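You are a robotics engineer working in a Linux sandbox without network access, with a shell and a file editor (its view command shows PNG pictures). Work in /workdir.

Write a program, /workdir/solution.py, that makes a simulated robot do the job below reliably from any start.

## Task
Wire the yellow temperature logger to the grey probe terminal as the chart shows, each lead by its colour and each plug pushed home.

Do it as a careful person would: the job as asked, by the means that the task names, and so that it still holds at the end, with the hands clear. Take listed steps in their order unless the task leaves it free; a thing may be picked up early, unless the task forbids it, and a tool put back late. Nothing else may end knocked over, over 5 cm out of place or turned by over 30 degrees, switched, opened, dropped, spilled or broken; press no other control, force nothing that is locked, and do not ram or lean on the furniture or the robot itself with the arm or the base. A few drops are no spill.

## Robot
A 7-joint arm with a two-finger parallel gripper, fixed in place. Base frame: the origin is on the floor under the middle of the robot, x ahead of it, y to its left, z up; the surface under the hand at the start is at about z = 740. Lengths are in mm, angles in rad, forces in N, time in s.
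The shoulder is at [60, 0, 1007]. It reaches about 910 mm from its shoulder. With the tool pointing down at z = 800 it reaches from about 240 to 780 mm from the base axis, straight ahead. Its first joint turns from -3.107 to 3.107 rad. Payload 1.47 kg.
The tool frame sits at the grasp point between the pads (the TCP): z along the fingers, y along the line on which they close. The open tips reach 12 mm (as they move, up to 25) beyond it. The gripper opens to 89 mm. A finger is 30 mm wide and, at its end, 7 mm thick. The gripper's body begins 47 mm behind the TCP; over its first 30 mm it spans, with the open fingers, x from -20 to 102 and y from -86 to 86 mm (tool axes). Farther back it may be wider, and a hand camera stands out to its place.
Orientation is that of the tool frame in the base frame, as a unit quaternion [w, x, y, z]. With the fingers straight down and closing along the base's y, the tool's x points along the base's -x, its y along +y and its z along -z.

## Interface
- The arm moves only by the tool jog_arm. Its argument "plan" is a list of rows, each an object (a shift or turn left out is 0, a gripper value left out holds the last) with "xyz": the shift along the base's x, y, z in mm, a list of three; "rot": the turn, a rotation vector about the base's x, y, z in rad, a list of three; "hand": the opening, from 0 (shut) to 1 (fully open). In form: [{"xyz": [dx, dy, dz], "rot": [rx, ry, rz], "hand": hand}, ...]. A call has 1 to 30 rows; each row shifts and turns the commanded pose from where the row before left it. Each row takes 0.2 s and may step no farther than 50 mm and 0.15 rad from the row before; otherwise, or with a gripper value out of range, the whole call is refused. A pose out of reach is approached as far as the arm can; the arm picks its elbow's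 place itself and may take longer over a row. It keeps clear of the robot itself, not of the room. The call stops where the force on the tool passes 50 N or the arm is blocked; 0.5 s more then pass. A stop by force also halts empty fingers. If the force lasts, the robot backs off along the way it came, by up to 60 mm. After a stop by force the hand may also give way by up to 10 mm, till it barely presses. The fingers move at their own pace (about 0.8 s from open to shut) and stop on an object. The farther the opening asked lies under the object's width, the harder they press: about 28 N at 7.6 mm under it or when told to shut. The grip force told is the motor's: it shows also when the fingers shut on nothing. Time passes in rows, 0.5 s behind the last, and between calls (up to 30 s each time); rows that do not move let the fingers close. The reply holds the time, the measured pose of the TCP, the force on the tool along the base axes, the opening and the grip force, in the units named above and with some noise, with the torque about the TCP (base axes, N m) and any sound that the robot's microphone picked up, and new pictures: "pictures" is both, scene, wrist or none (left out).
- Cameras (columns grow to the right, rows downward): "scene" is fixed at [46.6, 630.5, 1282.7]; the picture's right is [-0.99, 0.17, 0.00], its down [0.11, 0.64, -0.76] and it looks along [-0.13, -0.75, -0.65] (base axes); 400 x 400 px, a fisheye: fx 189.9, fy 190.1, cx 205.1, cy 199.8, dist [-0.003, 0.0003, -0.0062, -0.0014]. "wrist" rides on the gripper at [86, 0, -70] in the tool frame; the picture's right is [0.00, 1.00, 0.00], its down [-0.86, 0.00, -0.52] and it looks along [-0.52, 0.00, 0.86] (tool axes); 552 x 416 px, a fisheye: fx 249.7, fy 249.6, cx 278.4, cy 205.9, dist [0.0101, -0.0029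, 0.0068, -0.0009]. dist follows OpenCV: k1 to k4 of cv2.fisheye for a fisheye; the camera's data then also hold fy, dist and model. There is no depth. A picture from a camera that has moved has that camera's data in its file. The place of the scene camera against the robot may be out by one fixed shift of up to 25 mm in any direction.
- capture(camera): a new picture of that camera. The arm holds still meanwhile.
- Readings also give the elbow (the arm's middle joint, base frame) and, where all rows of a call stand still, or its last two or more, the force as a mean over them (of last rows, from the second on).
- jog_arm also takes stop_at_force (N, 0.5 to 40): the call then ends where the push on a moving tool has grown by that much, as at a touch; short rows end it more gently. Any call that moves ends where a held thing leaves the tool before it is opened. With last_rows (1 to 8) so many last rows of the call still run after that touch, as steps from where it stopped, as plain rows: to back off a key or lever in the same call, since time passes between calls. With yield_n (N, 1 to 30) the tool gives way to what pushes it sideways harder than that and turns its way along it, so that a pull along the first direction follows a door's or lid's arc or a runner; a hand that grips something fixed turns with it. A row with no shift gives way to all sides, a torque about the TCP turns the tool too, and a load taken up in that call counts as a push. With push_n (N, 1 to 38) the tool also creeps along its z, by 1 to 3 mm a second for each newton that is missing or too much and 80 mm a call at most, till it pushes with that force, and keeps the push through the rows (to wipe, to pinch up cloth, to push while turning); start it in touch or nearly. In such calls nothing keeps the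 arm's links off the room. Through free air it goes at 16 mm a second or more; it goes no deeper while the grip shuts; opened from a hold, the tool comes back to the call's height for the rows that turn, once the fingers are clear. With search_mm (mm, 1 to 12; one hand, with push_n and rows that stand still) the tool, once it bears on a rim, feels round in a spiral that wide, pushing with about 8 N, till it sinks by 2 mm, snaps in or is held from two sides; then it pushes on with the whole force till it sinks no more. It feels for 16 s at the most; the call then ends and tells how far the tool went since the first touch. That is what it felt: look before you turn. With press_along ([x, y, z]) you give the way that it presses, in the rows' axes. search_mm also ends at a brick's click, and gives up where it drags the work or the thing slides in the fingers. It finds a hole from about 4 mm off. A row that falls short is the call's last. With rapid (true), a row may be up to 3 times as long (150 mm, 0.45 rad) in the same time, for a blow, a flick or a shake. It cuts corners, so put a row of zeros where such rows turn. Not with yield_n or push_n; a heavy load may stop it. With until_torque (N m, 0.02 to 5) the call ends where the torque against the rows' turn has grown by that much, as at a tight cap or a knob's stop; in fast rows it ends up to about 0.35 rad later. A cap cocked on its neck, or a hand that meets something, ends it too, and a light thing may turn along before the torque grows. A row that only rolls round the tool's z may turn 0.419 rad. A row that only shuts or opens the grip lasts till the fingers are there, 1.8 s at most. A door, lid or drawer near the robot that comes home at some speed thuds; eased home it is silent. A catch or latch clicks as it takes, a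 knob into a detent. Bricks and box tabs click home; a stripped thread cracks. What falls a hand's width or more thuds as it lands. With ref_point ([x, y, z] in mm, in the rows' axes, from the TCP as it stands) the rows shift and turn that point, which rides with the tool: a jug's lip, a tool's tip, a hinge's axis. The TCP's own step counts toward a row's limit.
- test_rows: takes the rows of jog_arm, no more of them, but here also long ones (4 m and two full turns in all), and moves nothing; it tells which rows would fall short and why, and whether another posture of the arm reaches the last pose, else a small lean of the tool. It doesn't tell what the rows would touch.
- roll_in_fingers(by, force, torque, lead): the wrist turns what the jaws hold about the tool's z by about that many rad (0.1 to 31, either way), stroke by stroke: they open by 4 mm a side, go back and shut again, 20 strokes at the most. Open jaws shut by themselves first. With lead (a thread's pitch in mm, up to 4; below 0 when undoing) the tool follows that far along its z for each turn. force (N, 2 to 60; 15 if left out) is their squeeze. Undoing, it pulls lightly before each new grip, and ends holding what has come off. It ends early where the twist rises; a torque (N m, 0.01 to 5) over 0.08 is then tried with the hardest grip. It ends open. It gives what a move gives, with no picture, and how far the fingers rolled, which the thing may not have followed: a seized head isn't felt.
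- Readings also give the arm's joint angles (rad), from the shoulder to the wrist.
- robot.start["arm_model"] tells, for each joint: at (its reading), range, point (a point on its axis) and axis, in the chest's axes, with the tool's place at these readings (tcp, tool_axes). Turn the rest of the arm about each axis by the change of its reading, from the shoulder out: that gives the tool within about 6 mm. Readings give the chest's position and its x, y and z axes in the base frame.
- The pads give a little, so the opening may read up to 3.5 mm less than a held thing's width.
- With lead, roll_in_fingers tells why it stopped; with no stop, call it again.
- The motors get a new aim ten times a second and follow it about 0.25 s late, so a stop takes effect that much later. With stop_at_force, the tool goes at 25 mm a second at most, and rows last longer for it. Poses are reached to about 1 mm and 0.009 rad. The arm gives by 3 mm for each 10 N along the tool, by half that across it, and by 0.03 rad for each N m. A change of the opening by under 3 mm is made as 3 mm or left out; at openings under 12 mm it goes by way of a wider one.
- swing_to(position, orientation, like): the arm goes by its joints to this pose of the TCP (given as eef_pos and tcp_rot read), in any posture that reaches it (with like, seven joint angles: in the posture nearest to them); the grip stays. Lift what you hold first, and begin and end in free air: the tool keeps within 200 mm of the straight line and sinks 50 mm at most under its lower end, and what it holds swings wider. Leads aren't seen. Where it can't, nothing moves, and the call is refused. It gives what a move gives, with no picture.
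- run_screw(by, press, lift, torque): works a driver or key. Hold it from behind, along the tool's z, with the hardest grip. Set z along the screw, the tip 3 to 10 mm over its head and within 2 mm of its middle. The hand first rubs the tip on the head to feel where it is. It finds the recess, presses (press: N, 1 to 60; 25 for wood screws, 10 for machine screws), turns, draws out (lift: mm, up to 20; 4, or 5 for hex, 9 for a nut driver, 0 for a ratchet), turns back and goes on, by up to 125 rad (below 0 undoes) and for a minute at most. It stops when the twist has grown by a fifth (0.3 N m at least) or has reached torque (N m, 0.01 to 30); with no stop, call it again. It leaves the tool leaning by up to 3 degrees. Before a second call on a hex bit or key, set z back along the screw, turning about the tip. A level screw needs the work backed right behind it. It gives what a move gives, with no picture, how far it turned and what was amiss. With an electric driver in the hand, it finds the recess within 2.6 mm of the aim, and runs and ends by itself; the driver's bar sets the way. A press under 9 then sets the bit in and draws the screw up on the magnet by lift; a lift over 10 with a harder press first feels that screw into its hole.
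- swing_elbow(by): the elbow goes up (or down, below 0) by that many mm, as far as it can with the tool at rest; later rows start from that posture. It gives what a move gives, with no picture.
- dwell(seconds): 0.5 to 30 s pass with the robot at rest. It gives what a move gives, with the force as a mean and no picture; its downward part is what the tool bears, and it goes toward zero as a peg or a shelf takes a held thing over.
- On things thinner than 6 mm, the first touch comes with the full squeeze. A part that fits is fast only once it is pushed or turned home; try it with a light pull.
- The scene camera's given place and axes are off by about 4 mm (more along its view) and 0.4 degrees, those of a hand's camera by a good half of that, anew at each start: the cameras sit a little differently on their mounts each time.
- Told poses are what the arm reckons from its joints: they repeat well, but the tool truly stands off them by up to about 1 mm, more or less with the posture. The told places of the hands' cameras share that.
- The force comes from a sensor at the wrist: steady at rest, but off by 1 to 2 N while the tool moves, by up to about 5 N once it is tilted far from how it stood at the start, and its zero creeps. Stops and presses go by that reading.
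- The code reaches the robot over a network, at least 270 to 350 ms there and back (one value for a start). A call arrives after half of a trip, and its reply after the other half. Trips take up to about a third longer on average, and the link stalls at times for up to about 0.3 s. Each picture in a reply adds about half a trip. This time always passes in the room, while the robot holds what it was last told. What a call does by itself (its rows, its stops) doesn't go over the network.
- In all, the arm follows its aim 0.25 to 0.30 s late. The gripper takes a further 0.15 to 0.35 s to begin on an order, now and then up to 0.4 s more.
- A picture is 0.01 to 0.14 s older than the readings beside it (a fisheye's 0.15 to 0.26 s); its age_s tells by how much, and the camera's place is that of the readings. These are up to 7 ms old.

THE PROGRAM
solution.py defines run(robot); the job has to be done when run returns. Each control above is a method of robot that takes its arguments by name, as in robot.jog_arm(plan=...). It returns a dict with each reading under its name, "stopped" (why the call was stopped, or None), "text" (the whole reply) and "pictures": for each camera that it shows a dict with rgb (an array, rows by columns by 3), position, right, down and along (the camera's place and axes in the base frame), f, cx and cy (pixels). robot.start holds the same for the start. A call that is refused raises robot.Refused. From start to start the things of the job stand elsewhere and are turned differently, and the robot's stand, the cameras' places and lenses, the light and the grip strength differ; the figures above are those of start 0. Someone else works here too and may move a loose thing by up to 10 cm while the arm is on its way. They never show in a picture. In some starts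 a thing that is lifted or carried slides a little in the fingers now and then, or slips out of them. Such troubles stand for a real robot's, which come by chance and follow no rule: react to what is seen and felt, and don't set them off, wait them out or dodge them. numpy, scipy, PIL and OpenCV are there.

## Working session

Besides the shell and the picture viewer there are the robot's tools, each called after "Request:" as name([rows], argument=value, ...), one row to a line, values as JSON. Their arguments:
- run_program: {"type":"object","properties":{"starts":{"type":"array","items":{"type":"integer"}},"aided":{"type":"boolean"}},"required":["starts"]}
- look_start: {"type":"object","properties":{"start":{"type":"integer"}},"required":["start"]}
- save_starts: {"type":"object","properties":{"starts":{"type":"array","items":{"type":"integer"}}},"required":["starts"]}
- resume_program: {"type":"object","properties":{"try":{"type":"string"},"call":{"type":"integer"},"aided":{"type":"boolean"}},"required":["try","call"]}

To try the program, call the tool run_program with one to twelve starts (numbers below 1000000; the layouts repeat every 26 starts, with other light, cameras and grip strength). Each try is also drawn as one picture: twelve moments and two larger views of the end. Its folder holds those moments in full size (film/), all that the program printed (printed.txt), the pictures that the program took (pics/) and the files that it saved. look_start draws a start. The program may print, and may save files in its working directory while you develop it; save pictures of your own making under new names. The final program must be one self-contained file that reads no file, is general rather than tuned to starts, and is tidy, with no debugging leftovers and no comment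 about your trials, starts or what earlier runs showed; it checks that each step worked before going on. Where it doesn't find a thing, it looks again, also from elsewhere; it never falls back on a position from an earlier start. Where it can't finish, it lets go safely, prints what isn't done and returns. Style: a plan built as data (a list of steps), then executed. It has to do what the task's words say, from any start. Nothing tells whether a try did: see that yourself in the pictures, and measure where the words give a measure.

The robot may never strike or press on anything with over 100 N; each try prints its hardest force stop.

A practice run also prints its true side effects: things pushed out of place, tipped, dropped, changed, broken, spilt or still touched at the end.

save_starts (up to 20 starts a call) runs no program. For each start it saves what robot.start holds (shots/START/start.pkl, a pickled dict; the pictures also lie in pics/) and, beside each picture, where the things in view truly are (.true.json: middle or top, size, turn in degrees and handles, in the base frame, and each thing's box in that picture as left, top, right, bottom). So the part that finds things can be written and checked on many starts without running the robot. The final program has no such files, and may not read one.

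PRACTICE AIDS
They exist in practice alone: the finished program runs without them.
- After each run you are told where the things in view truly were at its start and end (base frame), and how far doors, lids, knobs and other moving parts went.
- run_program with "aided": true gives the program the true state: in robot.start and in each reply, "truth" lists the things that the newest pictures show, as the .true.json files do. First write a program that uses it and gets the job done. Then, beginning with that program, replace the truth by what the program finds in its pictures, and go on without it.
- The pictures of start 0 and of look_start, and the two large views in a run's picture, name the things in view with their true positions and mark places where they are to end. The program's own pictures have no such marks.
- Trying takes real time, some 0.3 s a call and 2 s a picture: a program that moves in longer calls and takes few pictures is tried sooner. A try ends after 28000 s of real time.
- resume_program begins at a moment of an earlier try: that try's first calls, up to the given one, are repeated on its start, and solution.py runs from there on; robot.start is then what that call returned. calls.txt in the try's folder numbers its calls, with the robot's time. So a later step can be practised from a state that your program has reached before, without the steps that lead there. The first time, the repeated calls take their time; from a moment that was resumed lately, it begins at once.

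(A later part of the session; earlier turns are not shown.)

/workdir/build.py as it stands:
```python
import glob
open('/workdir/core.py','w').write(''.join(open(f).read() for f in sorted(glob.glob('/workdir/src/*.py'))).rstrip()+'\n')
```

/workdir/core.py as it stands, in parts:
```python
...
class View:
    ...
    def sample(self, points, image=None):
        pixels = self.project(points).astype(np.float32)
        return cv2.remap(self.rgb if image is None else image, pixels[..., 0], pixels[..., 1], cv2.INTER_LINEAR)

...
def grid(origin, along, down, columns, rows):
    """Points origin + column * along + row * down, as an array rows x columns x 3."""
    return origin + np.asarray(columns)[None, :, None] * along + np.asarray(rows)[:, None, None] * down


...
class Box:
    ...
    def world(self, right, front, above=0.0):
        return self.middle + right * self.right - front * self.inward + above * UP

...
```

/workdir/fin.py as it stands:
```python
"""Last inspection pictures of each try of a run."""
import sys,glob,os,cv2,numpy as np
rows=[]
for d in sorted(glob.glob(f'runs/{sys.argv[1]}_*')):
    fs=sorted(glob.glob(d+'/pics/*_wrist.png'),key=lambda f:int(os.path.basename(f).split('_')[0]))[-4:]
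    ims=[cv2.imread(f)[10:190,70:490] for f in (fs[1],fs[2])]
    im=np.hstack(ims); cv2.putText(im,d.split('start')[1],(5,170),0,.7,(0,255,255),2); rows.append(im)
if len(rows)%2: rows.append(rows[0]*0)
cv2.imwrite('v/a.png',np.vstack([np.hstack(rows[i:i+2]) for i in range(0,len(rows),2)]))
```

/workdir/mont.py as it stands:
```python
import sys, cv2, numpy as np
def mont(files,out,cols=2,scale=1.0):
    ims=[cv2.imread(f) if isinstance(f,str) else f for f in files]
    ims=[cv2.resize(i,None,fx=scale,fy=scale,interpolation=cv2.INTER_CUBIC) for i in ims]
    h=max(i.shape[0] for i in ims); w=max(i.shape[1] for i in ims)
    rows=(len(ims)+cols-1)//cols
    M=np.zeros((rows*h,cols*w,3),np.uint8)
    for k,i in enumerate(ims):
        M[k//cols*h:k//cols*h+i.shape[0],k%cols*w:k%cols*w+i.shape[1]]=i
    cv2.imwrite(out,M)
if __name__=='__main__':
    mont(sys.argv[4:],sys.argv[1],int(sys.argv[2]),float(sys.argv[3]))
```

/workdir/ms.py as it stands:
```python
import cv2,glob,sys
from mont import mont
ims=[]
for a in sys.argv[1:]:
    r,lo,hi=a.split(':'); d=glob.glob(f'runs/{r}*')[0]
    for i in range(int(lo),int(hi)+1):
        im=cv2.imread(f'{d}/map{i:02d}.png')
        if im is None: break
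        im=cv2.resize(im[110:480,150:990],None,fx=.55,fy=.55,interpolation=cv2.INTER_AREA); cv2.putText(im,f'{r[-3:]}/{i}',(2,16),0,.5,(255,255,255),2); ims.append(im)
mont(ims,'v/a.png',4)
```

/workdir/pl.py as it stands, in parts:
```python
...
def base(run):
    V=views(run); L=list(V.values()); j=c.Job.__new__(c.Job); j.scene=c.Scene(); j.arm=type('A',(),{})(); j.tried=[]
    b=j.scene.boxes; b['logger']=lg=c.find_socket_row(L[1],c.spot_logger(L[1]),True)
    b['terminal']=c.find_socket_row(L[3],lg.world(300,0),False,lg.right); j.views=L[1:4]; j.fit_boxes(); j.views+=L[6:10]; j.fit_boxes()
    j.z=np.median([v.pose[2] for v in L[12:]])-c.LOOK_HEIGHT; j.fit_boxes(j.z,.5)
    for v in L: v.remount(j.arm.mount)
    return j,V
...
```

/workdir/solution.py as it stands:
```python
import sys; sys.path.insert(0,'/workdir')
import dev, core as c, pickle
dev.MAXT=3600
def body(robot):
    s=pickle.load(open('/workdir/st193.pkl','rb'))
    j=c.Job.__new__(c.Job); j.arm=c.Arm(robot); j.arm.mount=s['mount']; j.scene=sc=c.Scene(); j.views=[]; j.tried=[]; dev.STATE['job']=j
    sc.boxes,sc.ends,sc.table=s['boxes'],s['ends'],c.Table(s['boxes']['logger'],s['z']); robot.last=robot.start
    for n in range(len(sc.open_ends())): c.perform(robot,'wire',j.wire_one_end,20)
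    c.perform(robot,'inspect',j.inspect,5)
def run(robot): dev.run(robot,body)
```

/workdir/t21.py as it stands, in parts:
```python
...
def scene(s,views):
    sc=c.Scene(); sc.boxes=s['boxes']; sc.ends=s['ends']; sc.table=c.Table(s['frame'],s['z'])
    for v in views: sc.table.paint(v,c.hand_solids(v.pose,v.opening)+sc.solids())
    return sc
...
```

Request:
resume_program(try="031_start193", call=526)

```text
start 193: the program ran to its end; ended at 2343 s after 468 calls; force stops 0; side effects: none; picture: runs/032_start193/film.png
truly, at the start (base frame, mm): blue lead middle [532.0, 79.0, 739.0]; blue plug middle [643.0, 185.0, 742.0], turned -61.0 degrees; blue plug middle [642.0, 125.0, 741.0], turned -36.0 degrees; white lead middle [463.0, -60.0, 740.0]; white plug middle [569.0, -96.0, 745.0], turned -98.0 degrees; white plug middle [571.0, -140.0, 742.0], turned -137.0 degrees; green lead middle [536.0, 365.0, 737.0]; green plug middle [672.0, 405.0, 742.0], turned -98.0 degrees; green plug middle [669.0, 348.0, 742.0], turned -72.0 degrees; red lead middle [588.0, -175.0, 737.0]; red plug middle [698.0, -87.0, 742.0], turned -91.0 degrees; red plug middle [697.0, -139.0, 742.0], turned -91.0 degrees; orange lead middle [537.0, 147.0, 737.0]; orange plug middle [658.0, 240.0, 742.0], turned -65.0 degrees; orange plug middle [611.0, 207.0, 742.0], turned -6.0 degrees; black lead middle [567.0, -32.0, 738.0]
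truly, at the end (base frame, mm): blue lead middle [617.0, 121.0, 764.0]; blue plug middle [722.0, -41.0, 778.0], turned -86.0 degrees; white lead middle [622.0, 113.0, 776.0]; white plug middle [719.0, -2.0, 778.0], turned -86.0 degrees; green lead middle [626.0, 43.0, 763.0]; green plug middle [728.0, -121.0, 778.0], turned -86.0 degrees; red lead middle [641.0, -3.0, 754.0]; red plug middle [706.0, 178.0, 778.0], turned -86.0 degrees; red plug middle [730.0, -161.0, 778.0], turned -86.0 degrees; orange lead middle [637.0, -34.0, 761.0]; orange plug middle [733.0, -200.0, 778.0], turned -86.0 degrees; orange plug middle [709.0, 139.0, 778.0], turned -86.0 degrees; black lead middle [599.0, -3.0, 765.0]; black plug middle [725.0, -81.0, 778.0], turned 94.0 degrees; black plug middle [712.0, 99.0, 778.0], turned -86.0 degrees; wiring chart middle [957.0, 103.0, 872.0], turned -85.0 degrees
wire: the pin did not find the socket
HOME 12 of 12 sim 2342 real 2819 calls 468 maps 16
```

```bash
cd /workdir && cp sol_final_031.py solution.py; python3 sm.py 032_start193 | cut -c1-200; python3 ms.py 032_start193:0:16
```

```text
== 032_start193
0 #20 t1266 L10 white 138,188 y-1.21 p0.0 c201 s0.33 tug [-31 198]
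1 #42 t1318 L5 black 24,185 y0.44 p0.0 c86 s1.29 tug [ 54 248]
2 #63 t1364 L5 white -24,113 y1.10 p0.0 c1 s1.15 T0 SEARCH !the pin did not find the socket
3 #121 t1526 L5 black 86,202 y0.29 p0.0 c106 s1.29 tug [ 85 252]
4 #142 t1574 L5 black 77,219 y0.42 p0.0 c144 s1.31 tug [126 216 ]
5 #163 t1618 L5 white 42,128 y0.27 p0.0 c0 s1.32 T0 FORK snap@30
6 #198 t1699 L5 green -149,51 y0.25 p0.38 c0 s1.32 L2 snap@1
7 #224 t1760 L5 green -208,41 y0.08 p0.2 c0 s1.32 T3 snap@18
8 #251 t1839 L5 blue 96,299 y-0.76 p0.0 c436 s1.04 tug [-53 285]
9 #273 t1890 L5 black 85,196 y-0.07 p0.0 c111 s1.22 L5 snap@18
10 #314 t1984 L6 black 173,206 y-0.72 p0.0 c112 s1.24 tug [140 243]
11 #335 t2029 L5 black 177,216 y-1.03 p0.0 c7 s1.19 T2 FORK snap@30
12 #370 t2110 L5 blue 140,201 y-1.01 p0.0 c382 s1.12 tug [ 50 197]
13 #393 t2162 L6 blue -10,228 y-0.85 p0.0 c242 s1.31 tug [-47 260]
14 #416 t2211 L6 blue -18,231 y-0.71 p0.0 c173 s1.32 L0 snap@18
15 #444 t2278 L6 blue 24,252 y-2.10 p0.0 c33 s1.32 T1 snap@10[ WARN:0@0.124] global loadsave.cpp:275 findDecoder imread_('runs/032_start193/map16.png'): can't open/read file: check file path/integrity
```

View /workdir/v/a.png

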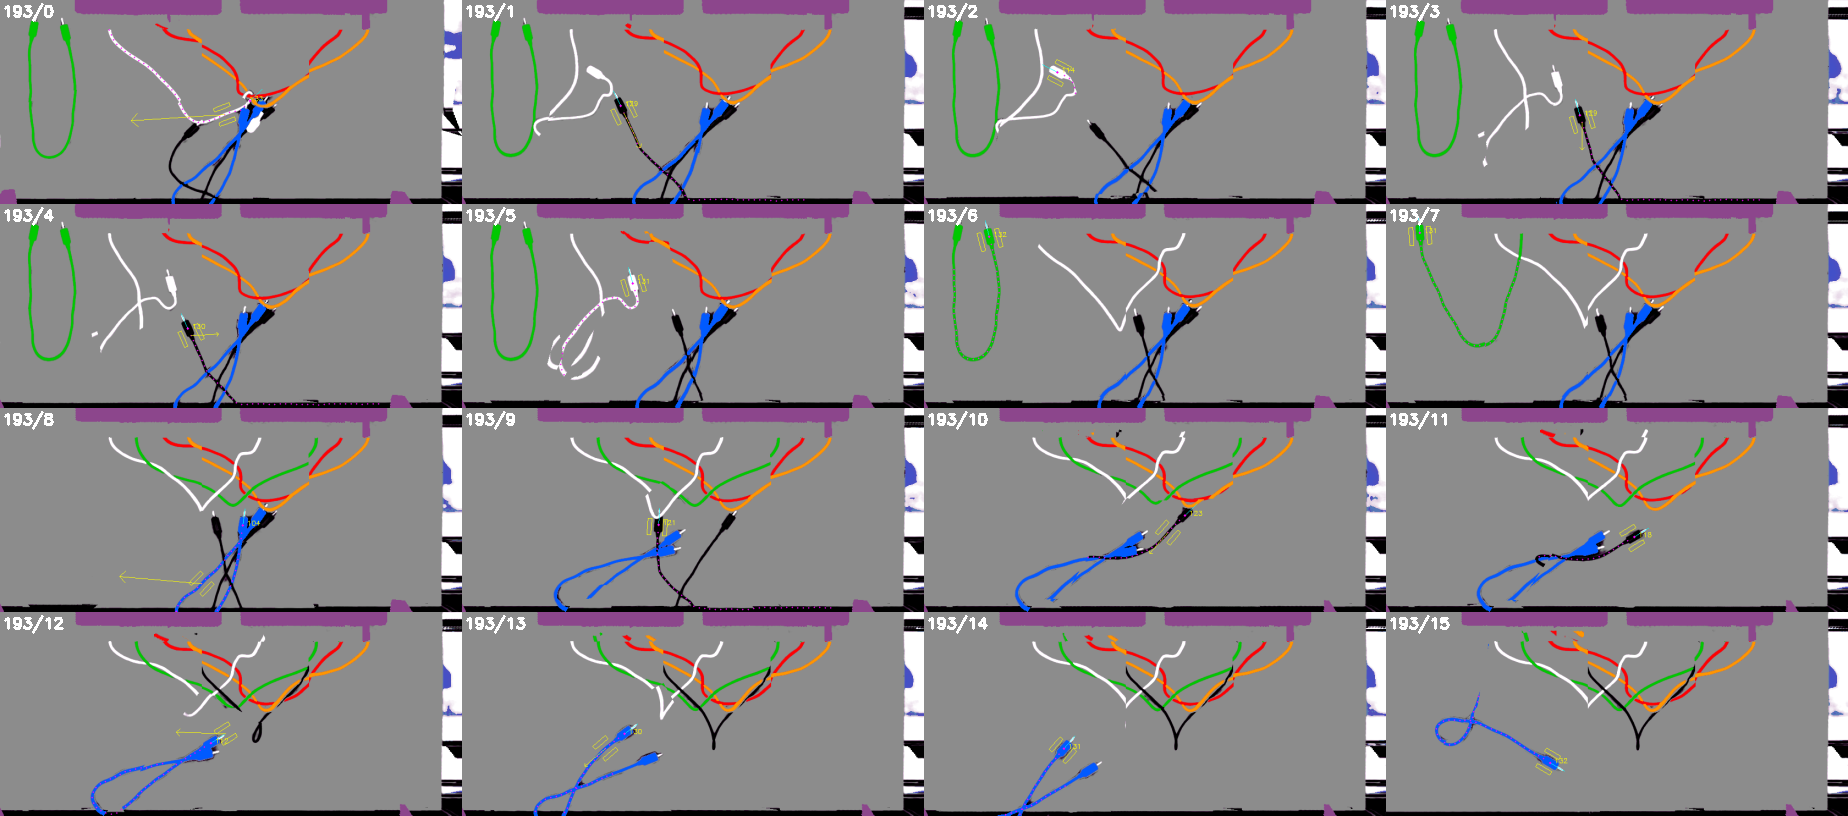

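```bash
cd /workdir && python3 build.py && cp core.py solution.py && cp core.py core_033.py && diff core_031.py solution.py
```

```text
510a511
> FAINT, PLAIN = 0.85, 1.0  # Scores from which a shape may be a plug, and from which it surely is one.
586a588
>     FRINGE = 110  # The strip at the left that is seen too aslant to tell leads from things that stand there.
655a658
>         self.open_top[:, :self.FRINGE] = 0
720c723
<         return sorted((plug for plug in found if plug.score > 0.85), key=lambda plug: -plug.score)
---
>         return sorted((plug for plug in found if plug.score > FAINT), key=lambda plug: -plug.score)
841a845,848
>     def anchors(self, colour):
>         """The sockets in which a lead already sits."""
>         return [self.socket(end) for end in self.ends if end.plugged and end.colour == colour]
> 
954c961
<         if len(plugs) < len(ends):
---
>         if sum(plug.score > PLAIN and len(plug.cord) > 13 and any(self.holds(plug)) for plug in plugs) < len(ends):
956c963,964
<                         if all(apart(plug.cord[:6], hidden.place).min() > 20 for plug in plugs)]
---
>                         if all(apart(plug.cord[:6], hidden.place).min() > 20 for plug in plugs)
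>                         and all(apart(anchor, hidden.place) > 60 for anchor in self.anchors(colour))]
991c999
<         if plug.score > 1:
---
>         if plug.score > PLAIN:
993a1002,1003
>         elif plug.score > FAINT:
>             spots.append((plug.place[:2], plug.yaw, PLUG_RADIUS, 0, 120))
1010d1019
<         anchors = [self.socket(end) for end in self.ends if end.plugged and end.colour == plug.colour]
1031c1040
<                  if all(apart(grasp.drag_to, anchor) < CORD_LENGTH - leash for anchor in anchors)
---
>                  if all(apart(grasp.drag_to, anchor) < CORD_LENGTH - leash for anchor in self.anchors(plug.colour))
1042,1044c1051,1052
<         for end in self.ends:
<             if end.plugged and end.colour == grasp.plug.colour:
<                 costs += 3 * np.maximum(np.linalg.norm(spots - self.socket(end), axis=1) - CORD_REACH, 0)
---
>         for anchor in self.anchors(grasp.plug.colour):
>             costs += 3 * np.maximum(apart(spots, anchor) - CORD_REACH, 0)
```

Request:
run_program(starts=[200,201,202,203,204,205,206,207,208,209,210,211])

```text
start 200: the program ran to its end; ended at 1598 s after 672 calls; force stops 0; side effects: none; picture: runs/033_start200/film.png
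truly, at the start (base frame, mm): blue lead middle [341.0, 319.0, 736.0]; blue plug middle [371.0, 450.0, 741.0], turned -18.0 degrees; blue plug middle [416.0, 442.0, 741.0], turned -23.0 degrees; white lead middle [460.0, 111.0, 740.0]; white plug middle [482.0, 262.0, 742.0], turned -6.0 degrees; white plug middle [461.0, 219.0, 741.0], turned 17.0 degrees; green lead middle [130.0, 599.0, 736.0]; green plug middle [238.0, 702.0, 741.0], turned -46.0 degrees; green plug middle [249.0, 640.0, 741.0], turned -49.0 degrees; red lead middle [428.0, 129.0, 738.0]; red plug middle [554.0, 190.0, 741.0], turned -77.0 degrees; red plug middle [566.0, 139.0, 741.0], turned -77.0 degrees; orange lead middle [244.0, 452.0, 736.0]; orange plug middle [330.0, 554.0, 741.0], turned -46.0 degrees; orange plug middle [362.0, 533.0, 741.0], turned -52.0 degrees; black lead middle [348.0, 198.0, 738.0]
truly, at the end (base frame, mm): blue lead middle [348.0, 452.0, 751.0]; blue plug middle [319.0, 645.0, 777.0], turned -51.0 degrees; blue plug middle [531.0, 381.0, 777.0], turned -51.0 degrees; white lead middle [342.0, 443.0, 759.0]; white plug middle [344.0, 615.0, 777.0], turned -51.0 degrees; white plug middle [507.0, 411.0, 777.0], turned -51.0 degrees; green lead middle [413.0, 406.0, 764.0]; green plug middle [581.0, 319.0, 777.0], turned -52.0 degrees; green plug middle [368.0, 584.0, 777.0], turned -51.0 degrees; red lead middle [442.0, 375.0, 775.0]; red plug middle [393.0, 553.0, 777.0], turned -51.0 degrees; red plug middle [605.0, 289.0, 777.0], turned -52.0 degrees; orange lead middle [449.0, 353.0, 761.0]; orange plug middle [630.0, 258.0, 777.0], turned -52.0 degrees; orange plug middle [418.0, 522.0, 777.0], turned -51.0 degrees; black lead middle [403.0, 355.0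, 755.0]
plug in end 3 of 12: the fingers came down on a cord
plug in end 9 of 12: the fingers came down on something
All six leads are wired as the chart shows.

start 201: the program ran to its end; ended at 1180 s after 492 calls; force stops 0; side effects: none; picture: runs/033_start201/film.png
truly, at the start (base frame, mm): blue lead middle [365.0, 260.0, 749.0]; blue plug middle [524.0, 292.0, 753.0], turned -102.0 degrees; blue plug middle [456.0, 146.0, 753.0], turned -100.0 degrees; white lead middle [323.0, -18.0, 751.0]; white plug middle [399.0, -95.0, 753.0], turned -116.0 degrees; white plug middle [436.0, -114.0, 753.0], turned -136.0 degrees; green lead middle [480.0, 368.0, 749.0]; green plug middle [600.0, 445.0, 753.0], turned -79.0 degrees; green plug middle [627.0, 318.0, 753.0], turned -92.0 degrees; red lead middle [477.0, -298.0, 749.0]; red plug middle [593.0, -260.0, 753.0], turned -107.0 degrees; red plug middle [628.0, -318.0, 753.0], turned -82.0 degrees; orange lead middle [416.0, 237.0, 749.0]; orange plug middle [555.0, 226.0, 753.0], turned -105.0 degrees; orange plug middle [541.0, 176.0, 753.0], turned -105.0 degrees; black lead middle [417.0, -39.0, 752.0]
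truly, at the end (base frame, mm): blue lead middle [493.0, 121.0, 767.0]; blue plug middle [605.0, 282.0, 789.0], turned -94.0 degrees; blue plug middle [580.0, -56.0, 789.0], turned -94.0 degrees; white lead middle [505.0, 121.0, 775.0]; white plug middle [583.0, -17.0, 789.0], turned -94.0 degrees; white plug middle [602.0, 243.0, 789.0], turned -94.0 degrees; green lead middle [495.0, 42.0, 779.0]; green plug middle [575.0, -133.0, 789.0], turned -95.0 degrees; green plug middle [599.0, 204.0, 789.0], turned -93.0 degrees; red lead middle [490.0, 1.0, 779.0]; red plug middle [571.0, -172.0, 789.0], turned -95.0 degrees; red plug middle [596.0, 165.0, 789.0], turned -93.0 degrees; orange lead middle [495.0, -32.0, 775.0]; orange plug middle [569.0, -211.0, 789.0], turned -95.0 degrees; orange plug middle [593.0, 127.0, 789.0], turned -93.0 degrees; black lead middle [467.0, -27.0, 767.0]
All six leads are wired as the chart shows.

start 202: the program ran to its end; ended at 1362 s after 565 calls; force stops 0; side effects: none; picture: runs/033_start202/film.png
truly, at the start (base frame, mm): blue lead middle [268.0, 359.0, 745.0]; blue plug middle [362.0, 475.0, 746.0], turned -41.0 degrees; blue plug middle [377.0, 423.0, 747.0], turned -39.0 degrees; white lead middle [356.0, 193.0, 742.0]; white plug middle [441.0, 291.0, 747.0], turned -64.0 degrees; white plug middle [472.0, 271.0, 747.0], turned -27.0 degrees; green lead middle [106.0, 606.0, 742.0]; green plug middle [177.0, 718.0, 747.0], turned -44.0 degrees; green plug middle [235.0, 669.0, 747.0], turned -38.0 degrees; red lead middle [521.0, 53.0, 742.0]; red plug middle [531.0, 175.0, 746.0], turned -47.0 degrees; red plug middle [603.0, 180.0, 746.0], turned -25.0 degrees; orange lead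 middle [257.0, 439.0, 743.0]; orange plug middle [309.0, 572.0, 747.0], turned -29.0 degrees; orange plug middle [342.0, 544.0, 747.0], turned -29.0 degrees; black lead middle [315.0, 389.0, 743.0]
truly, at the end (base frame, mm): blue lead middle [334.0, 473.0, 758.0]; blue plug middle [299.0, 666.0, 782.0], turned -49.0 degrees; blue plug middle [520.0, 409.0, 782.0], turned -50.0 degrees; white lead middle [339.0, 477.0, 764.0]; white plug middle [495.0, 439.0, 782.0], turned -50.0 degrees; white plug middle [325.0, 636.0, 782.0], turned -49.0 degrees; green lead middle [393.0, 424.0, 771.0]; green plug middle [572.0, 350.0, 782.0], turned -49.0 degrees; green plug middle [351.0, 607.0, 782.0], turned -49.0 degrees; red lead middle [423.0, 391.0, 772.0]; red plug middle [597.0, 320.0, 782.0], turned -50.0 degrees; red plug middle [376.0, 577.0, 782.0], turned -49.0 degrees; orange lead middle [428.0, 361.0, 766.0]; orange plug middle [402.0, 547.0, 782.0], turned -49.0 degrees; orange plug middle [623.0, 290.0, 783.0], turned -50.0 degrees; black lead middle [390.0, 366.0, 758.0]
All six leads are wired as the chart shows.

start 203: the program ran to its end; ended at 1720 s after 679 calls; force stops 0; side effects: none; picture: runs/033_start203/film.png
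truly, at the start (base frame, mm): blue lead middle [467.0, 18.0, 734.0]; blue plug middle [603.0, 48.0, 738.0], turned -88.0 degrees; blue plug middle [605.0, -4.0, 738.0], turned -88.0 degrees; white lead middle [431.0, -169.0, 734.0]; white plug middle [594.0, -200.0, 738.0], turned -114.0 degrees; white plug middle [507.0, -242.0, 738.0], turned -93.0 degrees; green lead middle [685.0, 340.0, 735.0]; red lead middle [462.0, -350.0, 734.0]; red plug middle [593.0, -330.0, 738.0], turned -102.0 degrees; red plug middle [601.0, -400.0, 738.0], turned -109.0 degrees; orange lead middle [499.0, 258.0, 734.0]; orange plug middle [610.0, 183.0, 738.0], turned -122.0 degrees; orange plug middle [576.0, 135.0, 738.0], turned -144.0 degrees; black lead middle [375.0, -86.0, 734.0]; black plug middle [500.0, -75.0, 738.0], turned -81.0 degrees; black plug middle [520.0, -102.0, 738.0], turned -102.0 degrees
truly, at the end (base frame, mm): blue lead middle [544.0, 32.0, 750.0]; blue plug middle [661.0, 188.0, 774.0], turned -96.0 degrees; blue plug middle [623.0, -149.0, 774.0], turned -97.0 degrees; white lead middle [548.0, 28.0, 752.0]; white plug middle [627.0, -109.0, 774.0], turned -97.0 degrees; white plug middle [657.0, 149.0, 774.0], turned -96.0 degrees; green lead middle [545.0, -53.0, 770.0]; green plug middle [614.0, -227.0, 774.0], turned -97.0 degrees; green plug middle [652.0, 110.0, 774.0], turned -96.0 degrees; red lead middle [538.0, -90.0, 759.0]; red plug middle [610.0, -266.0, 774.0], turned -97.0 degrees; red plug middle [648.0, 71.0, 774.0], turned -96.0 degrees; orange lead middle [539.0, -126.0, 760.0]; orange plug middle [605.0, -305.0, 774.0], turned -97.0 degrees; orange plug middle [643.0, 32.0, 774.0], turned -96.0 degrees; black lead middle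 [502.0, -100.0, 755.0]
All six leads are wired as the chart shows.

start 204: the program ran to its end; ended at 1439 s after 602 calls; force stops 0; side effects: none; picture: runs/033_start204/film.png
truly, at the start (base frame, mm): blue lead middle [422.0, 112.0, 745.0]; blue plug middle [544.0, 190.0, 749.0], turned -73.0 degrees; blue plug middle [541.0, 153.0, 749.0], turned -39.0 degrees; white lead middle [347.0, -22.0, 747.0]; white plug middle [462.0, -49.0, 749.0], turned -92.0 degrees; white plug middle [473.0, -81.0, 749.0], turned -84.0 degrees; green lead middle [449.0, 461.0, 745.0]; green plug middle [552.0, 431.0, 749.0], turned -143.0 degrees; green plug middle [562.0, 347.0, 749.0], turned -136.0 degrees; red lead middle [334.0, -210.0, 745.0]; red plug middle [472.0, -143.0, 749.0], turned -93.0 degrees; red plug middle [457.0, -241.0, 749.0], turned -57.0 degrees; orange lead middle [409.0, 340.0, 745.0]; orange plug middle [504.0, 301.0, 749.0], turned -127.0 degrees; orange plug middle [553.0, 283.0, 749.0], turned -141.0 degrees; black lead middle [386.0, 25.0, 746.0]
truly, at the end (base frame, mm): blue lead middle [494.0, 171.0, 772.0]; blue plug middle [613.0, 327.0, 784.0], turned -96.0 degrees; blue plug middle [576.0, -9.0, 785.0], turned -96.0 degrees; white lead middle [484.0, 186.0, 760.0]; white plug middle [609.0, 289.0, 784.0], turned -96.0 degrees; white plug middle [580.0, 29.0, 784.0], turned -96.0 degrees; green lead middle [497.0, 95.0, 770.0]; green plug middle [567.0, -86.0, 784.0], turned -97.0 degrees; green plug middle [605.0, 250.0, 784.0], turned -96.0 degrees; red lead middle [501.0, 52.0, 771.0]; red plug middle [563.0, -125.0, 784.0], turned -97.0 degrees; red plug middle [600.0, 212.0, 784.0], turned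 -95.0 degrees; orange lead middle [511.0, 6.0, 779.0]; orange plug middle [596.0, 173.0, 785.0], turned -96.0 degrees; orange plug middle [557.0, -163.0, 785.0], turned -97.0 degrees; black lead middle [455.0, 55.0, 757.0]
All six leads are wired as the chart shows.

start 205: the program ran to its end; ended at 1253 s after 499 calls; force stops 0; side effects: none; picture: runs/033_start205/film.png
truly, at the start (base frame, mm): blue lead middle [493.0, 146.0, 743.0]; blue plug middle [592.0, 114.0, 748.0], turned -120.0 degrees; blue plug middle [640.0, 115.0, 747.0], turned -127.0 degrees; white lead middle [480.0, -28.0, 743.0]; white plug middle [622.0, -105.0, 747.0], turned -117.0 degrees; white plug middle [508.0, -152.0, 747.0], turned -156.0 degrees; green lead middle [610.0, 376.0, 743.0]; green plug middle [751.0, 380.0, 747.0], turned -92.0 degrees; green plug middle [743.0, 357.0, 747.0], turned -90.0 degrees; red lead middle [484.0, -277.0, 743.0]; red plug middle [634.0, -224.0, 747.0], turned -77.0 degrees; red plug middle [594.0, -275.0, 747.0], turned -58.0 degrees; orange lead middle [538.0, 327.0, 743.0]; orange plug middle [685.0, 321.0, 747.0], turned -90.0 degrees; orange plug middle [643.0, 247.0, 747.0], turned -141.0 degrees; black lead middle [428.0, 1.0, 744.0]
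truly, at the end (base frame, mm): blue lead middle [601.0, 134.0, 771.0]; blue plug middle [676.0, -40.0, 784.0], turned -94.0 degrees; blue plug middle [698.0, 300.0, 784.0], turned -93.0 degrees; white lead middle [589.0, 134.0, 773.0]; white plug middle [679.0, 1.0, 784.0], turned -94.0 degrees; white plug middle [695.0, 259.0, 784.0], turned -93.0 degrees; green lead middle [590.0, 56.0, 788.0]; green plug middle [671.0, -121.0, 784.0], turned -94.0 degrees; green plug middle [693.0, 219.0, 784.0], turned -93.0 degrees; red lead middle [591.0, 10.0, 769.0]; red plug middle [668.0, -162.0, 784.0], turned -94.0 degrees; red plug middle [690.0, 178.0, 784.0], turned -93.0 degrees; orange lead middle [582.0, -25.0, 772.0]; orange plug middle [666.0, -202.0, 784.0], turned -94.0 degrees; orange plug middle [687.0, 138.0, 784.0], turned -93.0 degrees; black lead middle [556.0, 33.0, 756.0]
All six leads are wired as the chart shows.

start 206: the program ran to its end; ended at 2196 s after 885 calls; force stops 0; side effects: none; picture: runs/033_start206/film.png
truly, at the start (base frame, mm): blue lead middle [359.0, 393.0, 741.0]; blue plug middle [400.0, 493.0, 746.0], turned -62.0 degrees; blue plug middle [464.0, 512.0, 746.0], turned -30.0 degrees; white lead middle [431.0, 205.0, 743.0]; white plug middle [566.0, 259.0, 746.0], turned -63.0 degrees; white plug middle [562.0, 212.0, 746.0], turned -79.0 degrees; green lead middle [185.0, 605.0, 742.0]; green plug middle [292.0, 696.0, 745.0], turned -62.0 degrees; green plug middle [317.0, 650.0, 745.0], turned -60.0 degrees; red lead middle [645.0, 101.0, 741.0]; red plug middle [675.0, 193.0, 745.0], turned -57.0 degrees; red plug middle [744.0, 235.0, 746.0], turned -30.0 degrees; orange lead middle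 [244.0, 555.0, 743.0]; orange plug middle [358.0, 596.0, 745.0], turned -79.0 degrees; orange plug middle [391.0, 589.0, 745.0], turned -74.0 degrees; black lead middle [486.0, 220.0, 741.0]
truly, at the end (base frame, mm): blue lead middle [402.0, 460.0, 758.0]; blue plug middle [372.0, 651.0, 783.0], turned -51.0 degrees; blue plug middle [586.0, 386.0, 783.0], turned -52.0 degrees; white lead middle [427.0, 492.0, 766.0]; white plug middle [397.0, 619.0, 783.0], turned -51.0 degrees; white plug middle [561.0, 418.0, 783.0], turned -51.0 degrees; green lead middle [488.0, 406.0, 776.0]; green plug middle [637.0, 323.0, 783.0], turned -51.0 degrees; green plug middle [424.0, 588.0, 783.0], turned -50.0 degrees; red lead middle [513.0, 372.0, 799.0]; red plug middle [663.0, 291.0, 783.0], turned -51.0 degrees; red plug middle [449.0, 556.0, 783.0], turned -51.0 degrees; orange lead middle [527.0, 360.0, 785.0]; orange plug middle [688.0, 259.0, 783.0], turned 128.0 degrees; orange plug middle [475.0, 524.0, 783.0], turned 129.0 degrees; black lead middle [457.0, 344.0, 753.0]
truly, parts that move: burger press lever turns from 0 (shut) to 80 (open) degrees: 80 at the start, 80 to 80 on the way, 80 at the end
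All six leads are wired as the chart shows.

start 207: the program ran to its end; ended at 1472 s after 606 calls; force stops 0; side effects: none; picture: runs/033_start207/film.png
truly, at the start (base frame, mm): blue lead middle [428.0, 107.0, 754.0]; blue plug middle [522.0, 202.0, 755.0], turned -60.0 degrees; blue plug middle [561.0, 165.0, 755.0], turned -52.0 degrees; white lead middle [429.0, -26.0, 751.0]; white plug middle [573.0, -56.0, 756.0], turned -114.0 degrees; white plug middle [535.0, -110.0, 756.0], turned -118.0 degrees; green lead middle [511.0, 516.0, 752.0]; green plug middle [650.0, 521.0, 755.0], turned -98.0 degrees; green plug middle [634.0, 471.0, 755.0], turned -124.0 degrees; red lead middle [328.0, -168.0, 752.0]; red plug middle [476.0, -149.0, 755.0], turned -68.0 degrees; red plug middle [434.0, -126.0, 756.0], turned -70.0 degrees; orange lead middle [418.0, 322.0, 751.0]; orange plug middle [498.0, 390.0, 755.0], turned -105.0 degrees; orange plug middle [574.0, 357.0, 756.0], turned -84.0 degrees; black lead middle [365.0, 103.0, 751.0]
truly, at the end (base frame, mm): blue lead middle [490.0, 178.0, 775.0]; blue plug middle [589.0, 358.0, 792.0], turned -89.0 degrees; blue plug middle [593.0, 18.0, 792.0], turned -90.0 degrees; white lead middle [498.0, 184.0, 766.0]; white plug middle [592.0, 58.0, 792.0], turned -90.0 degrees; white plug middle [590.0, 318.0, 792.0], turned -89.0 degrees; green lead middle [504.0, 109.0, 779.0]; green plug middle [593.0, -62.0, 792.0], turned -90.0 degrees; green plug middle [590.0, 277.0, 792.0], turned -89.0 degrees; red lead middle [517.0, 68.0, 777.0]; red plug middle [594.0, -103.0, 792.0], turned -90.0 degrees; red plug middle [590.0, 237.0, 792.0], turned -89.0 degrees; orange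 lead middle [505.0, 27.0, 775.0]; orange plug middle [594.0, -143.0, 792.0], turned -90.0 degrees; orange plug middle [591.0, 197.0, 792.0], turned -89.0 degrees; black lead middle [463.0, 64.0, 773.0]
All six leads are wired as the chart shows.

start 208: the program ran to its end; ended at 1267 s after 524 calls; force stops 0; side effects: none; picture: runs/033_start208/film.png
truly, at the start (base frame, mm): blue lead middle [378.0, 183.0, 744.0]; blue plug middle [512.0, 191.0, 747.0], turned -72.0 degrees; blue plug middle [501.0, 240.0, 748.0], turned -71.0 degrees; white lead middle [569.0, -57.0, 743.0]; white plug middle [630.0, 81.0, 748.0], turned -17.0 degrees; green lead middle [437.0, 340.0, 743.0]; green plug middle [374.0, 482.0, 748.0], turned 9.0 degrees; green plug middle [449.0, 463.0, 748.0], turned 26.0 degrees; red lead middle [615.0, -131.0, 743.0]; orange lead middle [528.0, 124.0, 744.0]; orange plug middle [573.0, 255.0, 748.0], turned -31.0 degrees; orange plug middle [618.0, 228.0, 748.0], turned -31.0 degrees; black lead middle [518.0, 61.0, 744.0]; black plug middle [555.0, 169.0, 748.0], turned -32.0 degrees; black plug middle [627.0, 173.0, 748.0], turned -45.0 degrees
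truly, at the end (base frame, mm): blue lead middle [541.0, 237.0, 769.0]; blue plug middle [716.0, 173.0, 784.0], turned -46.0 degrees; blue plug middle [479.0, 417.0, 784.0], turned -46.0 degrees; white lead middle [531.0, 212.0, 770.0]; white plug middle [688.0, 202.0, 784.0], turned -46.0 degrees; white plug middle [507.0, 388.0, 784.0], turned -45.0 degrees; green lead middle [577.0, 176.0, 768.0]; green plug middle [771.0, 116.0, 784.0], turned -47.0 degrees; green plug middle [535.0, 360.0, 784.0], turned -46.0 degrees; red lead middle [624.0, 159.0, 774.0]; red plug middle [799.0, 88.0, 784.0], turned -46.0 degrees; red plug middle [562.0, 331.0, 784.0], turned -46.0 degrees; orange lead middle [636.0, 108.0, 766.0]; orange plug middle [590.0, 303.0, 784.0], turned -46.0 degrees; orange plug middle [827.0, 59.0, 784.0], turned -46.0 degrees; black lead middle [584.0, 128.0, 756.0]
All six leads are wired as the chart shows.

start 209: the program ran to its end; ended at 1436 s after 604 calls; force stops 0; side effects: none; picture: runs/033_start209/film.png
truly, at the start (base frame, mm): blue lead middle [455.0, 82.0, 752.0]; blue plug middle [528.0, 207.0, 755.0], turned -38.0 degrees; blue plug middle [552.0, 170.0, 755.0], turned -40.0 degrees; white lead middle [677.0, -99.0, 753.0]; white plug middle [710.0, 44.0, 755.0], turned -20.0 degrees; white plug middle [729.0, 16.0, 755.0], turned -8.0 degrees; green lead middle [360.0, 470.0, 751.0]; green plug middle [501.0, 520.0, 755.0], turned -85.0 degrees; green plug middle [477.0, 488.0, 755.0], turned -90.0 degrees; red lead middle [664.0, -77.0, 751.0]; red plug middle [800.0, -53.0, 755.0], turned -113.0 degrees; red plug middle [794.0, -129.0, 755.0], turned -101.0 degrees; orange lead middle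 [437.0, 188.0, 751.0]; orange plug middle [481.0, 305.0, 755.0], turned -49.0 degrees; orange plug middle [562.0, 280.0, 755.0], turned -49.0 degrees; black lead middle [501.0, 43.0, 752.0]
truly, at the end (base frame, mm): blue lead middle [527.0, 199.0, 769.0]; blue plug middle [493.0, 394.0, 791.0], turned -49.0 degrees; blue plug middle [711.0, 136.0, 791.0], turned -50.0 degrees; white lead middle [534.0, 205.0, 771.0]; white plug middle [686.0, 166.0, 791.0], turned -50.0 degrees; white plug middle [518.0, 365.0, 791.0], turned -50.0 degrees; green lead middle [588.0, 150.0, 783.0]; green plug middle [762.0, 76.0, 791.0], turned -50.0 degrees; green plug middle [543.0, 335.0, 791.0], turned -49.0 degrees; red lead middle [613.0, 122.0, 785.0]; red plug middle [787.0, 47.0, 791.0], turned -50.0 degrees; red plug middle [568.0, 305.0, 791.0], turned -49.0 degrees; orange lead middle [622.0, 89.0, 776.0]; orange plug middle [812.0, 17.0, 791.0], turned -50.0 degrees; orange plug middle [593.0, 275.0, 791.0], turned -49.0 degrees; black lead middle [580.0, 95.0, 763.0]
All six leads are wired as the chart shows.

start 210: the program ran to its end; ended at 1872 s after 741 calls; force stops 0; side effects: none; picture: runs/033_start210/film.png
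truly, at the start (base frame, mm): blue lead middle [274.0, 377.0, 751.0]; blue plug middle [274.0, 515.0, 754.0], turned -10.0 degrees; blue plug middle [324.0, 507.0, 754.0], turned -12.0 degrees; white lead middle [336.0, 301.0, 749.0]; white plug middle [415.0, 418.0, 754.0], turned -21.0 degrees; white plug middle [441.0, 376.0, 754.0], turned -66.0 degrees; green lead middle [-7.0, 633.0, 750.0]; green plug middle [135.0, 673.0, 754.0], turned -77.0 degrees; green plug middle [119.0, 574.0, 754.0], turned -114.0 degrees; red lead middle [471.0, 277.0, 749.0]; red plug middle [615.0, 297.0, 754.0], turned -89.0 degrees; red plug middle [595.0, 284.0, 754.0], turned -95.0 degrees; orange lead middle [106.0, 478.0, 749.0]; orange plug middle [168.0, 571.0, 754.0], turned -71.0 degrees; orange plug middle [250.0, 548.0, 754.0], turned -63.0 degrees; black lead middle [217.0, 353.0, 750.0]
truly, at the end (base frame, mm): blue lead middle [250.0, 496.0, 764.0]; blue plug middle [201.0, 692.0, 789.0], turned -46.0 degrees; blue plug middle [435.0, 447.0, 789.0], turned -47.0 degrees; white lead middle [247.0, 499.0, 781.0]; white plug middle [407.0, 475.0, 789.0], turned -47.0 degrees; white plug middle [228.0, 664.0, 789.0], turned -46.0 degrees; green lead middle [322.0, 469.0, 775.0]; green plug middle [488.0, 391.0, 789.0], turned -47.0 degrees; green plug middle [255.0, 636.0, 789.0], turned -46.0 degrees; red lead middle [329.0, 420.0, 776.0]; red plug middle [514.0, 363.0, 789.0], turned -47.0 degrees; red plug middle [281.0, 608.0, 789.0], turned -46.0 degrees; orange lead middle [356.0, 399.0, 778.0]; orange plug middle [542.0, 335.0, 789.0], turned -46.0 degrees; orange plug middle [308.0, 580.0, 789.0], turned -46.0 degrees; black lead middle [295.0, 461.0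, 775.0]
All six leads are wired as the chart shows.

start 211: the program ran to its end; ended at 1466 s after 583 calls; force stops 0; side effects: none; picture: runs/033_start211/film.png
truly, at the start (base frame, mm): blue lead middle [320.0, 336.0, 746.0]; blue plug middle [290.0, 450.0, 750.0], turned -29.0 degrees; blue plug middle [374.0, 488.0, 750.0], turned -7.0 degrees; white lead middle [382.0, 178.0, 747.0]; white plug middle [490.0, 254.0, 750.0], turned -56.0 degrees; white plug middle [507.0, 243.0, 750.0], turned -67.0 degrees; green lead middle [109.0, 464.0, 747.0]; green plug middle [182.0, 572.0, 750.0], turned -51.0 degrees; green plug middle [208.0, 567.0, 750.0], turned -32.0 degrees; red lead middle [578.0, 87.0, 745.0]; red plug middle [613.0, 232.0, 750.0], turned 17.0 degrees; orange lead middle [164.0, 432.0, 745.0]; orange plug middle [255.0, 540.0, 750.0], turned -51.0 degrees; orange plug middle [288.0, 499.0, 750.0], turned -51.0 degrees; black lead middle [374.0, 245.0, 749.0]; black plug middle [431.0, 398.0, 750.0], turned -38.0 degrees
truly, at the end (base frame, mm): blue lead middle [314.0, 445.0, 774.0]; blue plug middle [499.0, 388.0, 787.0], turned -47.0 degrees; blue plug middle [264.0, 634.0, 787.0], turned -46.0 degrees; white lead middle [327.0, 458.0, 778.0]; white plug middle [292.0, 605.0, 788.0], turned -46.0 degrees; white plug middle [471.0, 418.0, 787.0], turned -46.0 degrees; green lead middle [389.0, 405.0, 771.0]; green plug middle [556.0, 330.0, 787.0], turned -47.0 degrees; green plug middle [320.0, 575.0, 787.0], turned -46.0 degrees; red lead middle [419.0, 380.0, 779.0]; red plug middle [348.0, 546.0, 787.0], turned -46.0 degrees; red plug middle [584.0, 300.0, 787.0], turned -47.0 degrees; orange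 lead middle [426.0, 332.0, 774.0]; orange plug middle [613.0, 271.0, 787.0], turned -46.0 degrees; orange plug middle [377.0, 516.0, 787.0], turned -46.0 degrees; black lead middle [393.0, 324.0, 761.0]
All six leads are wired as the chart shows.
```

```bash
cd /workdir && python3 fin.py 033 && python3 - <<'E'
import glob,os,cv2,numpy as np
ims=[]
for d in sorted(glob.glob('runs/033_*')):
    fs=sorted(glob.glob(d+'/pics/*_wrist.png'),key=lambda f:int(os.path.basename(f).split('_')[0]))
    from pl import *
    j,V=base(os.path.basename(d)); lg=j.scene.boxes['logger']; v=list(V.values())[4]
    up=np.cos(.55)*c.UP+np.sin(.55)*lg.inward
    im=v.sample(c.grid(lg.world(150,-190,100),lg.right,-up,np.arange(-260,260,1.25),np.arange(-170,130,1.25)))[...,::-1].astype(np.uint8).copy()
    cv2.putText(im,d[-3:],(2,20),0,.7,(0,0,255),2); ims.append(im)
cv2.imwrite('v/b.png',np.vstack([np.hstack(ims[i:i+4]) for i in range(0,12,4)]))
E
cmp solution.py runs/033_start200/solution.py && echo same; grep -n "#" solution.py | grep -v -- "-----"
```

```text
same
23:# Nominal sizes of the parts; the true ones differ by a few percent.
30:# The named colours, as they look beside a wooden top whose red and green average WOOD.
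511:FAINT, PLAIN = 0.85, 1.0  # Scores from which a shape may be a plug, and from which it surely is one.
588:    FRINGE = 110  # The strip at the left that is seen too aslant to tell leads from things that stand there.
1063:# Approaches to a socket: the plug's supposed droop, whether to feel round for the hole, and the depth that will do.
1066:# Places to look at, to the right of and in front of the logger's middle.
```

View /workdir/v/a.png

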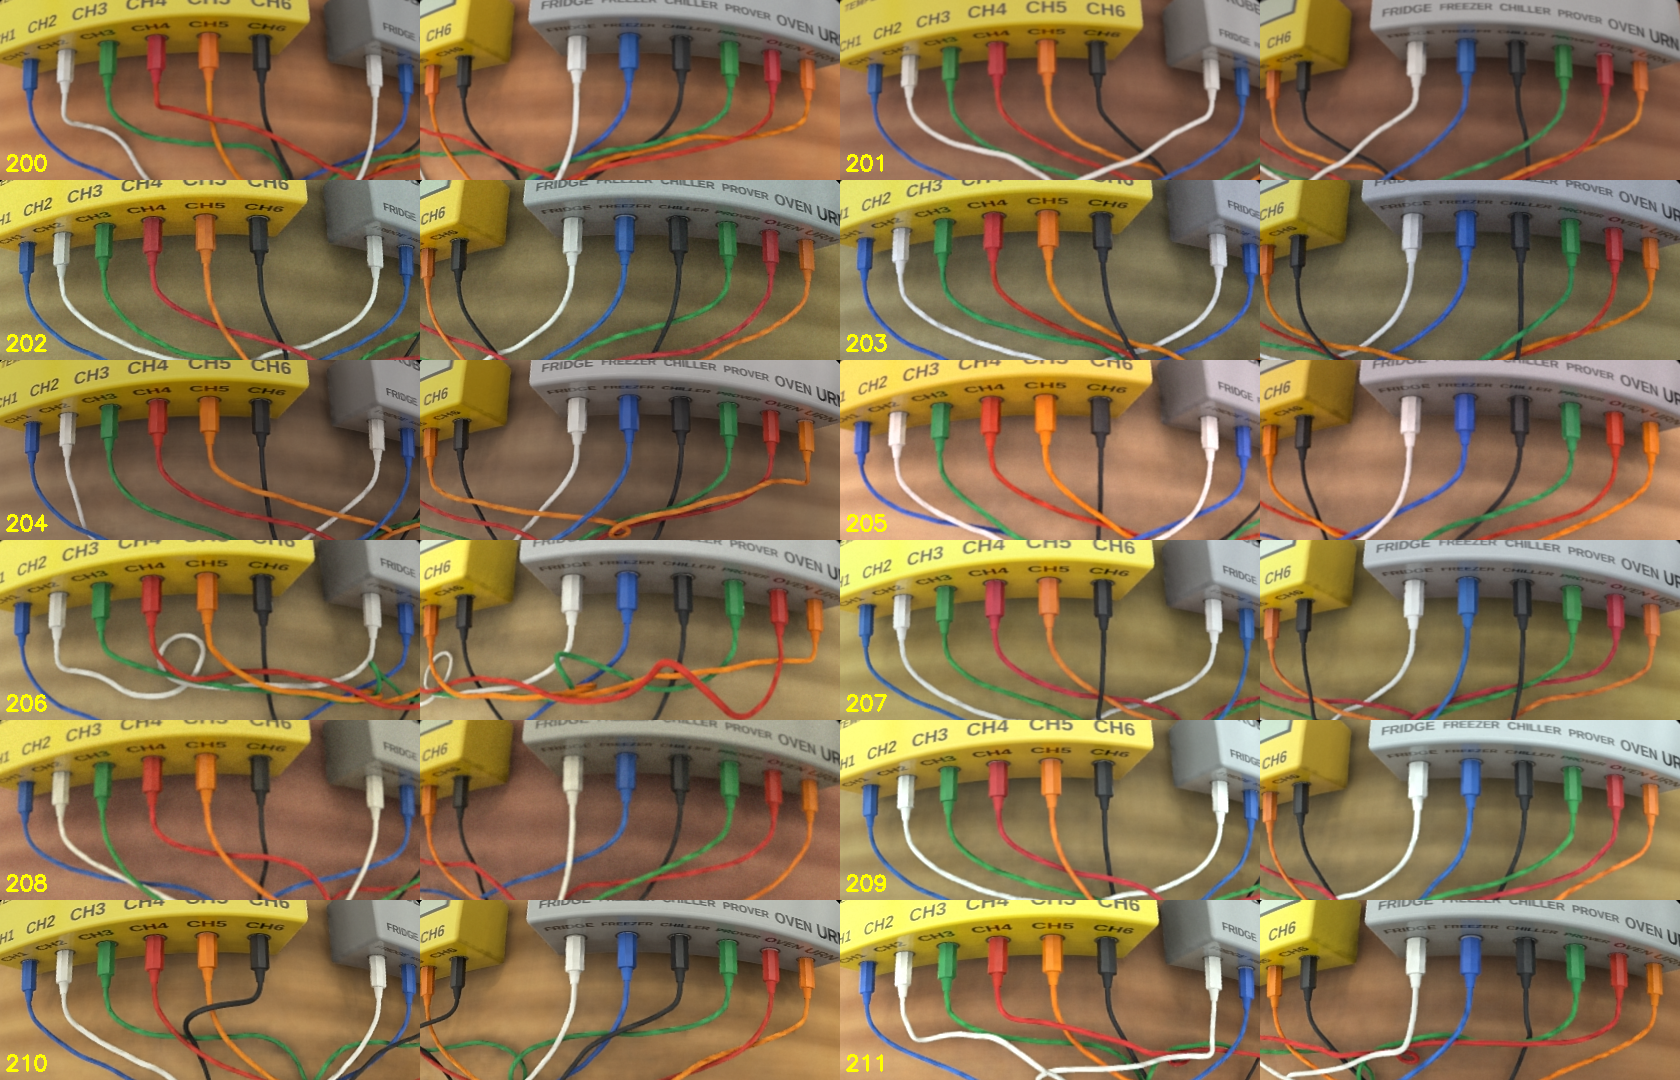

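View /workdir/v/b.png

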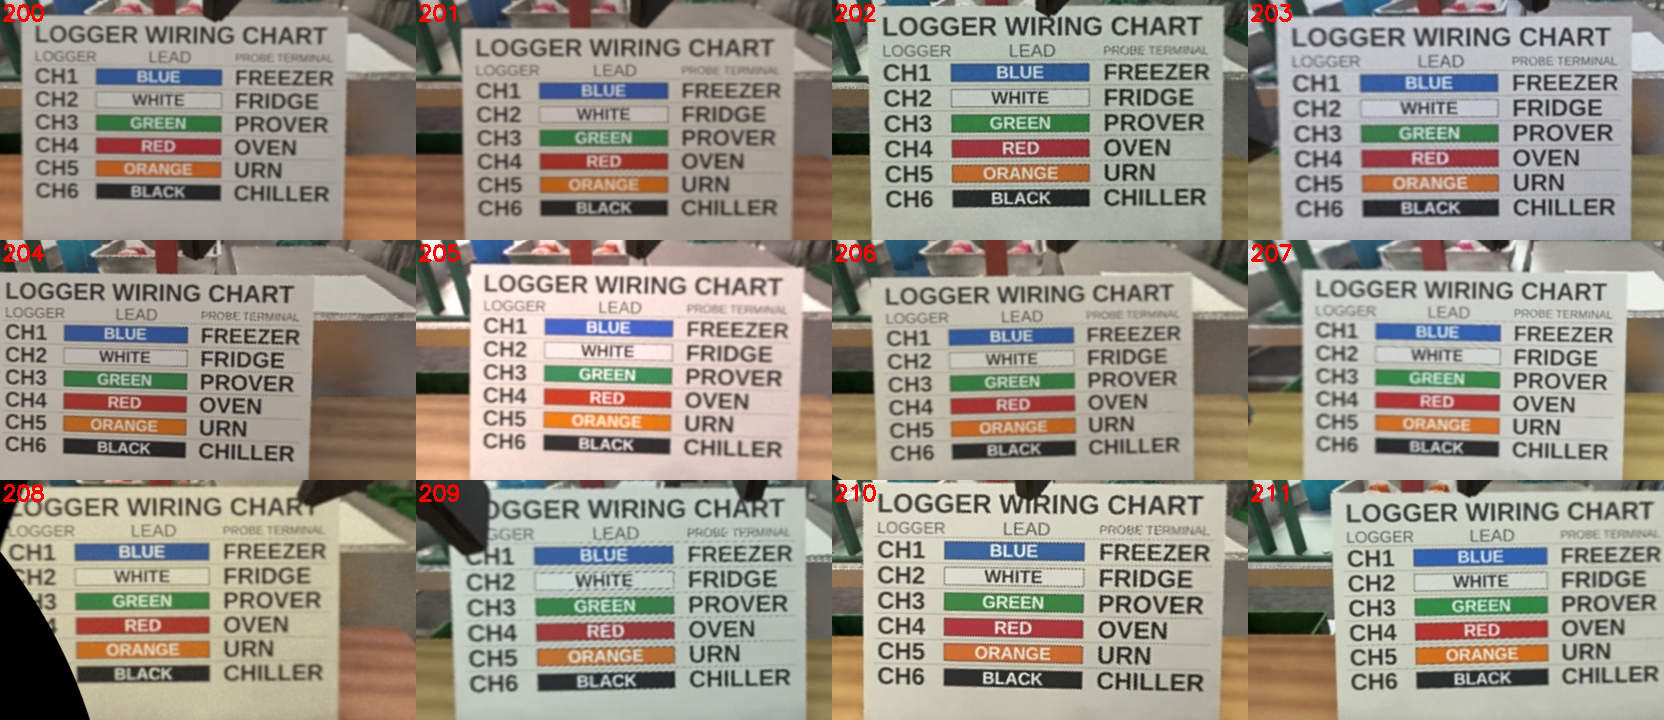

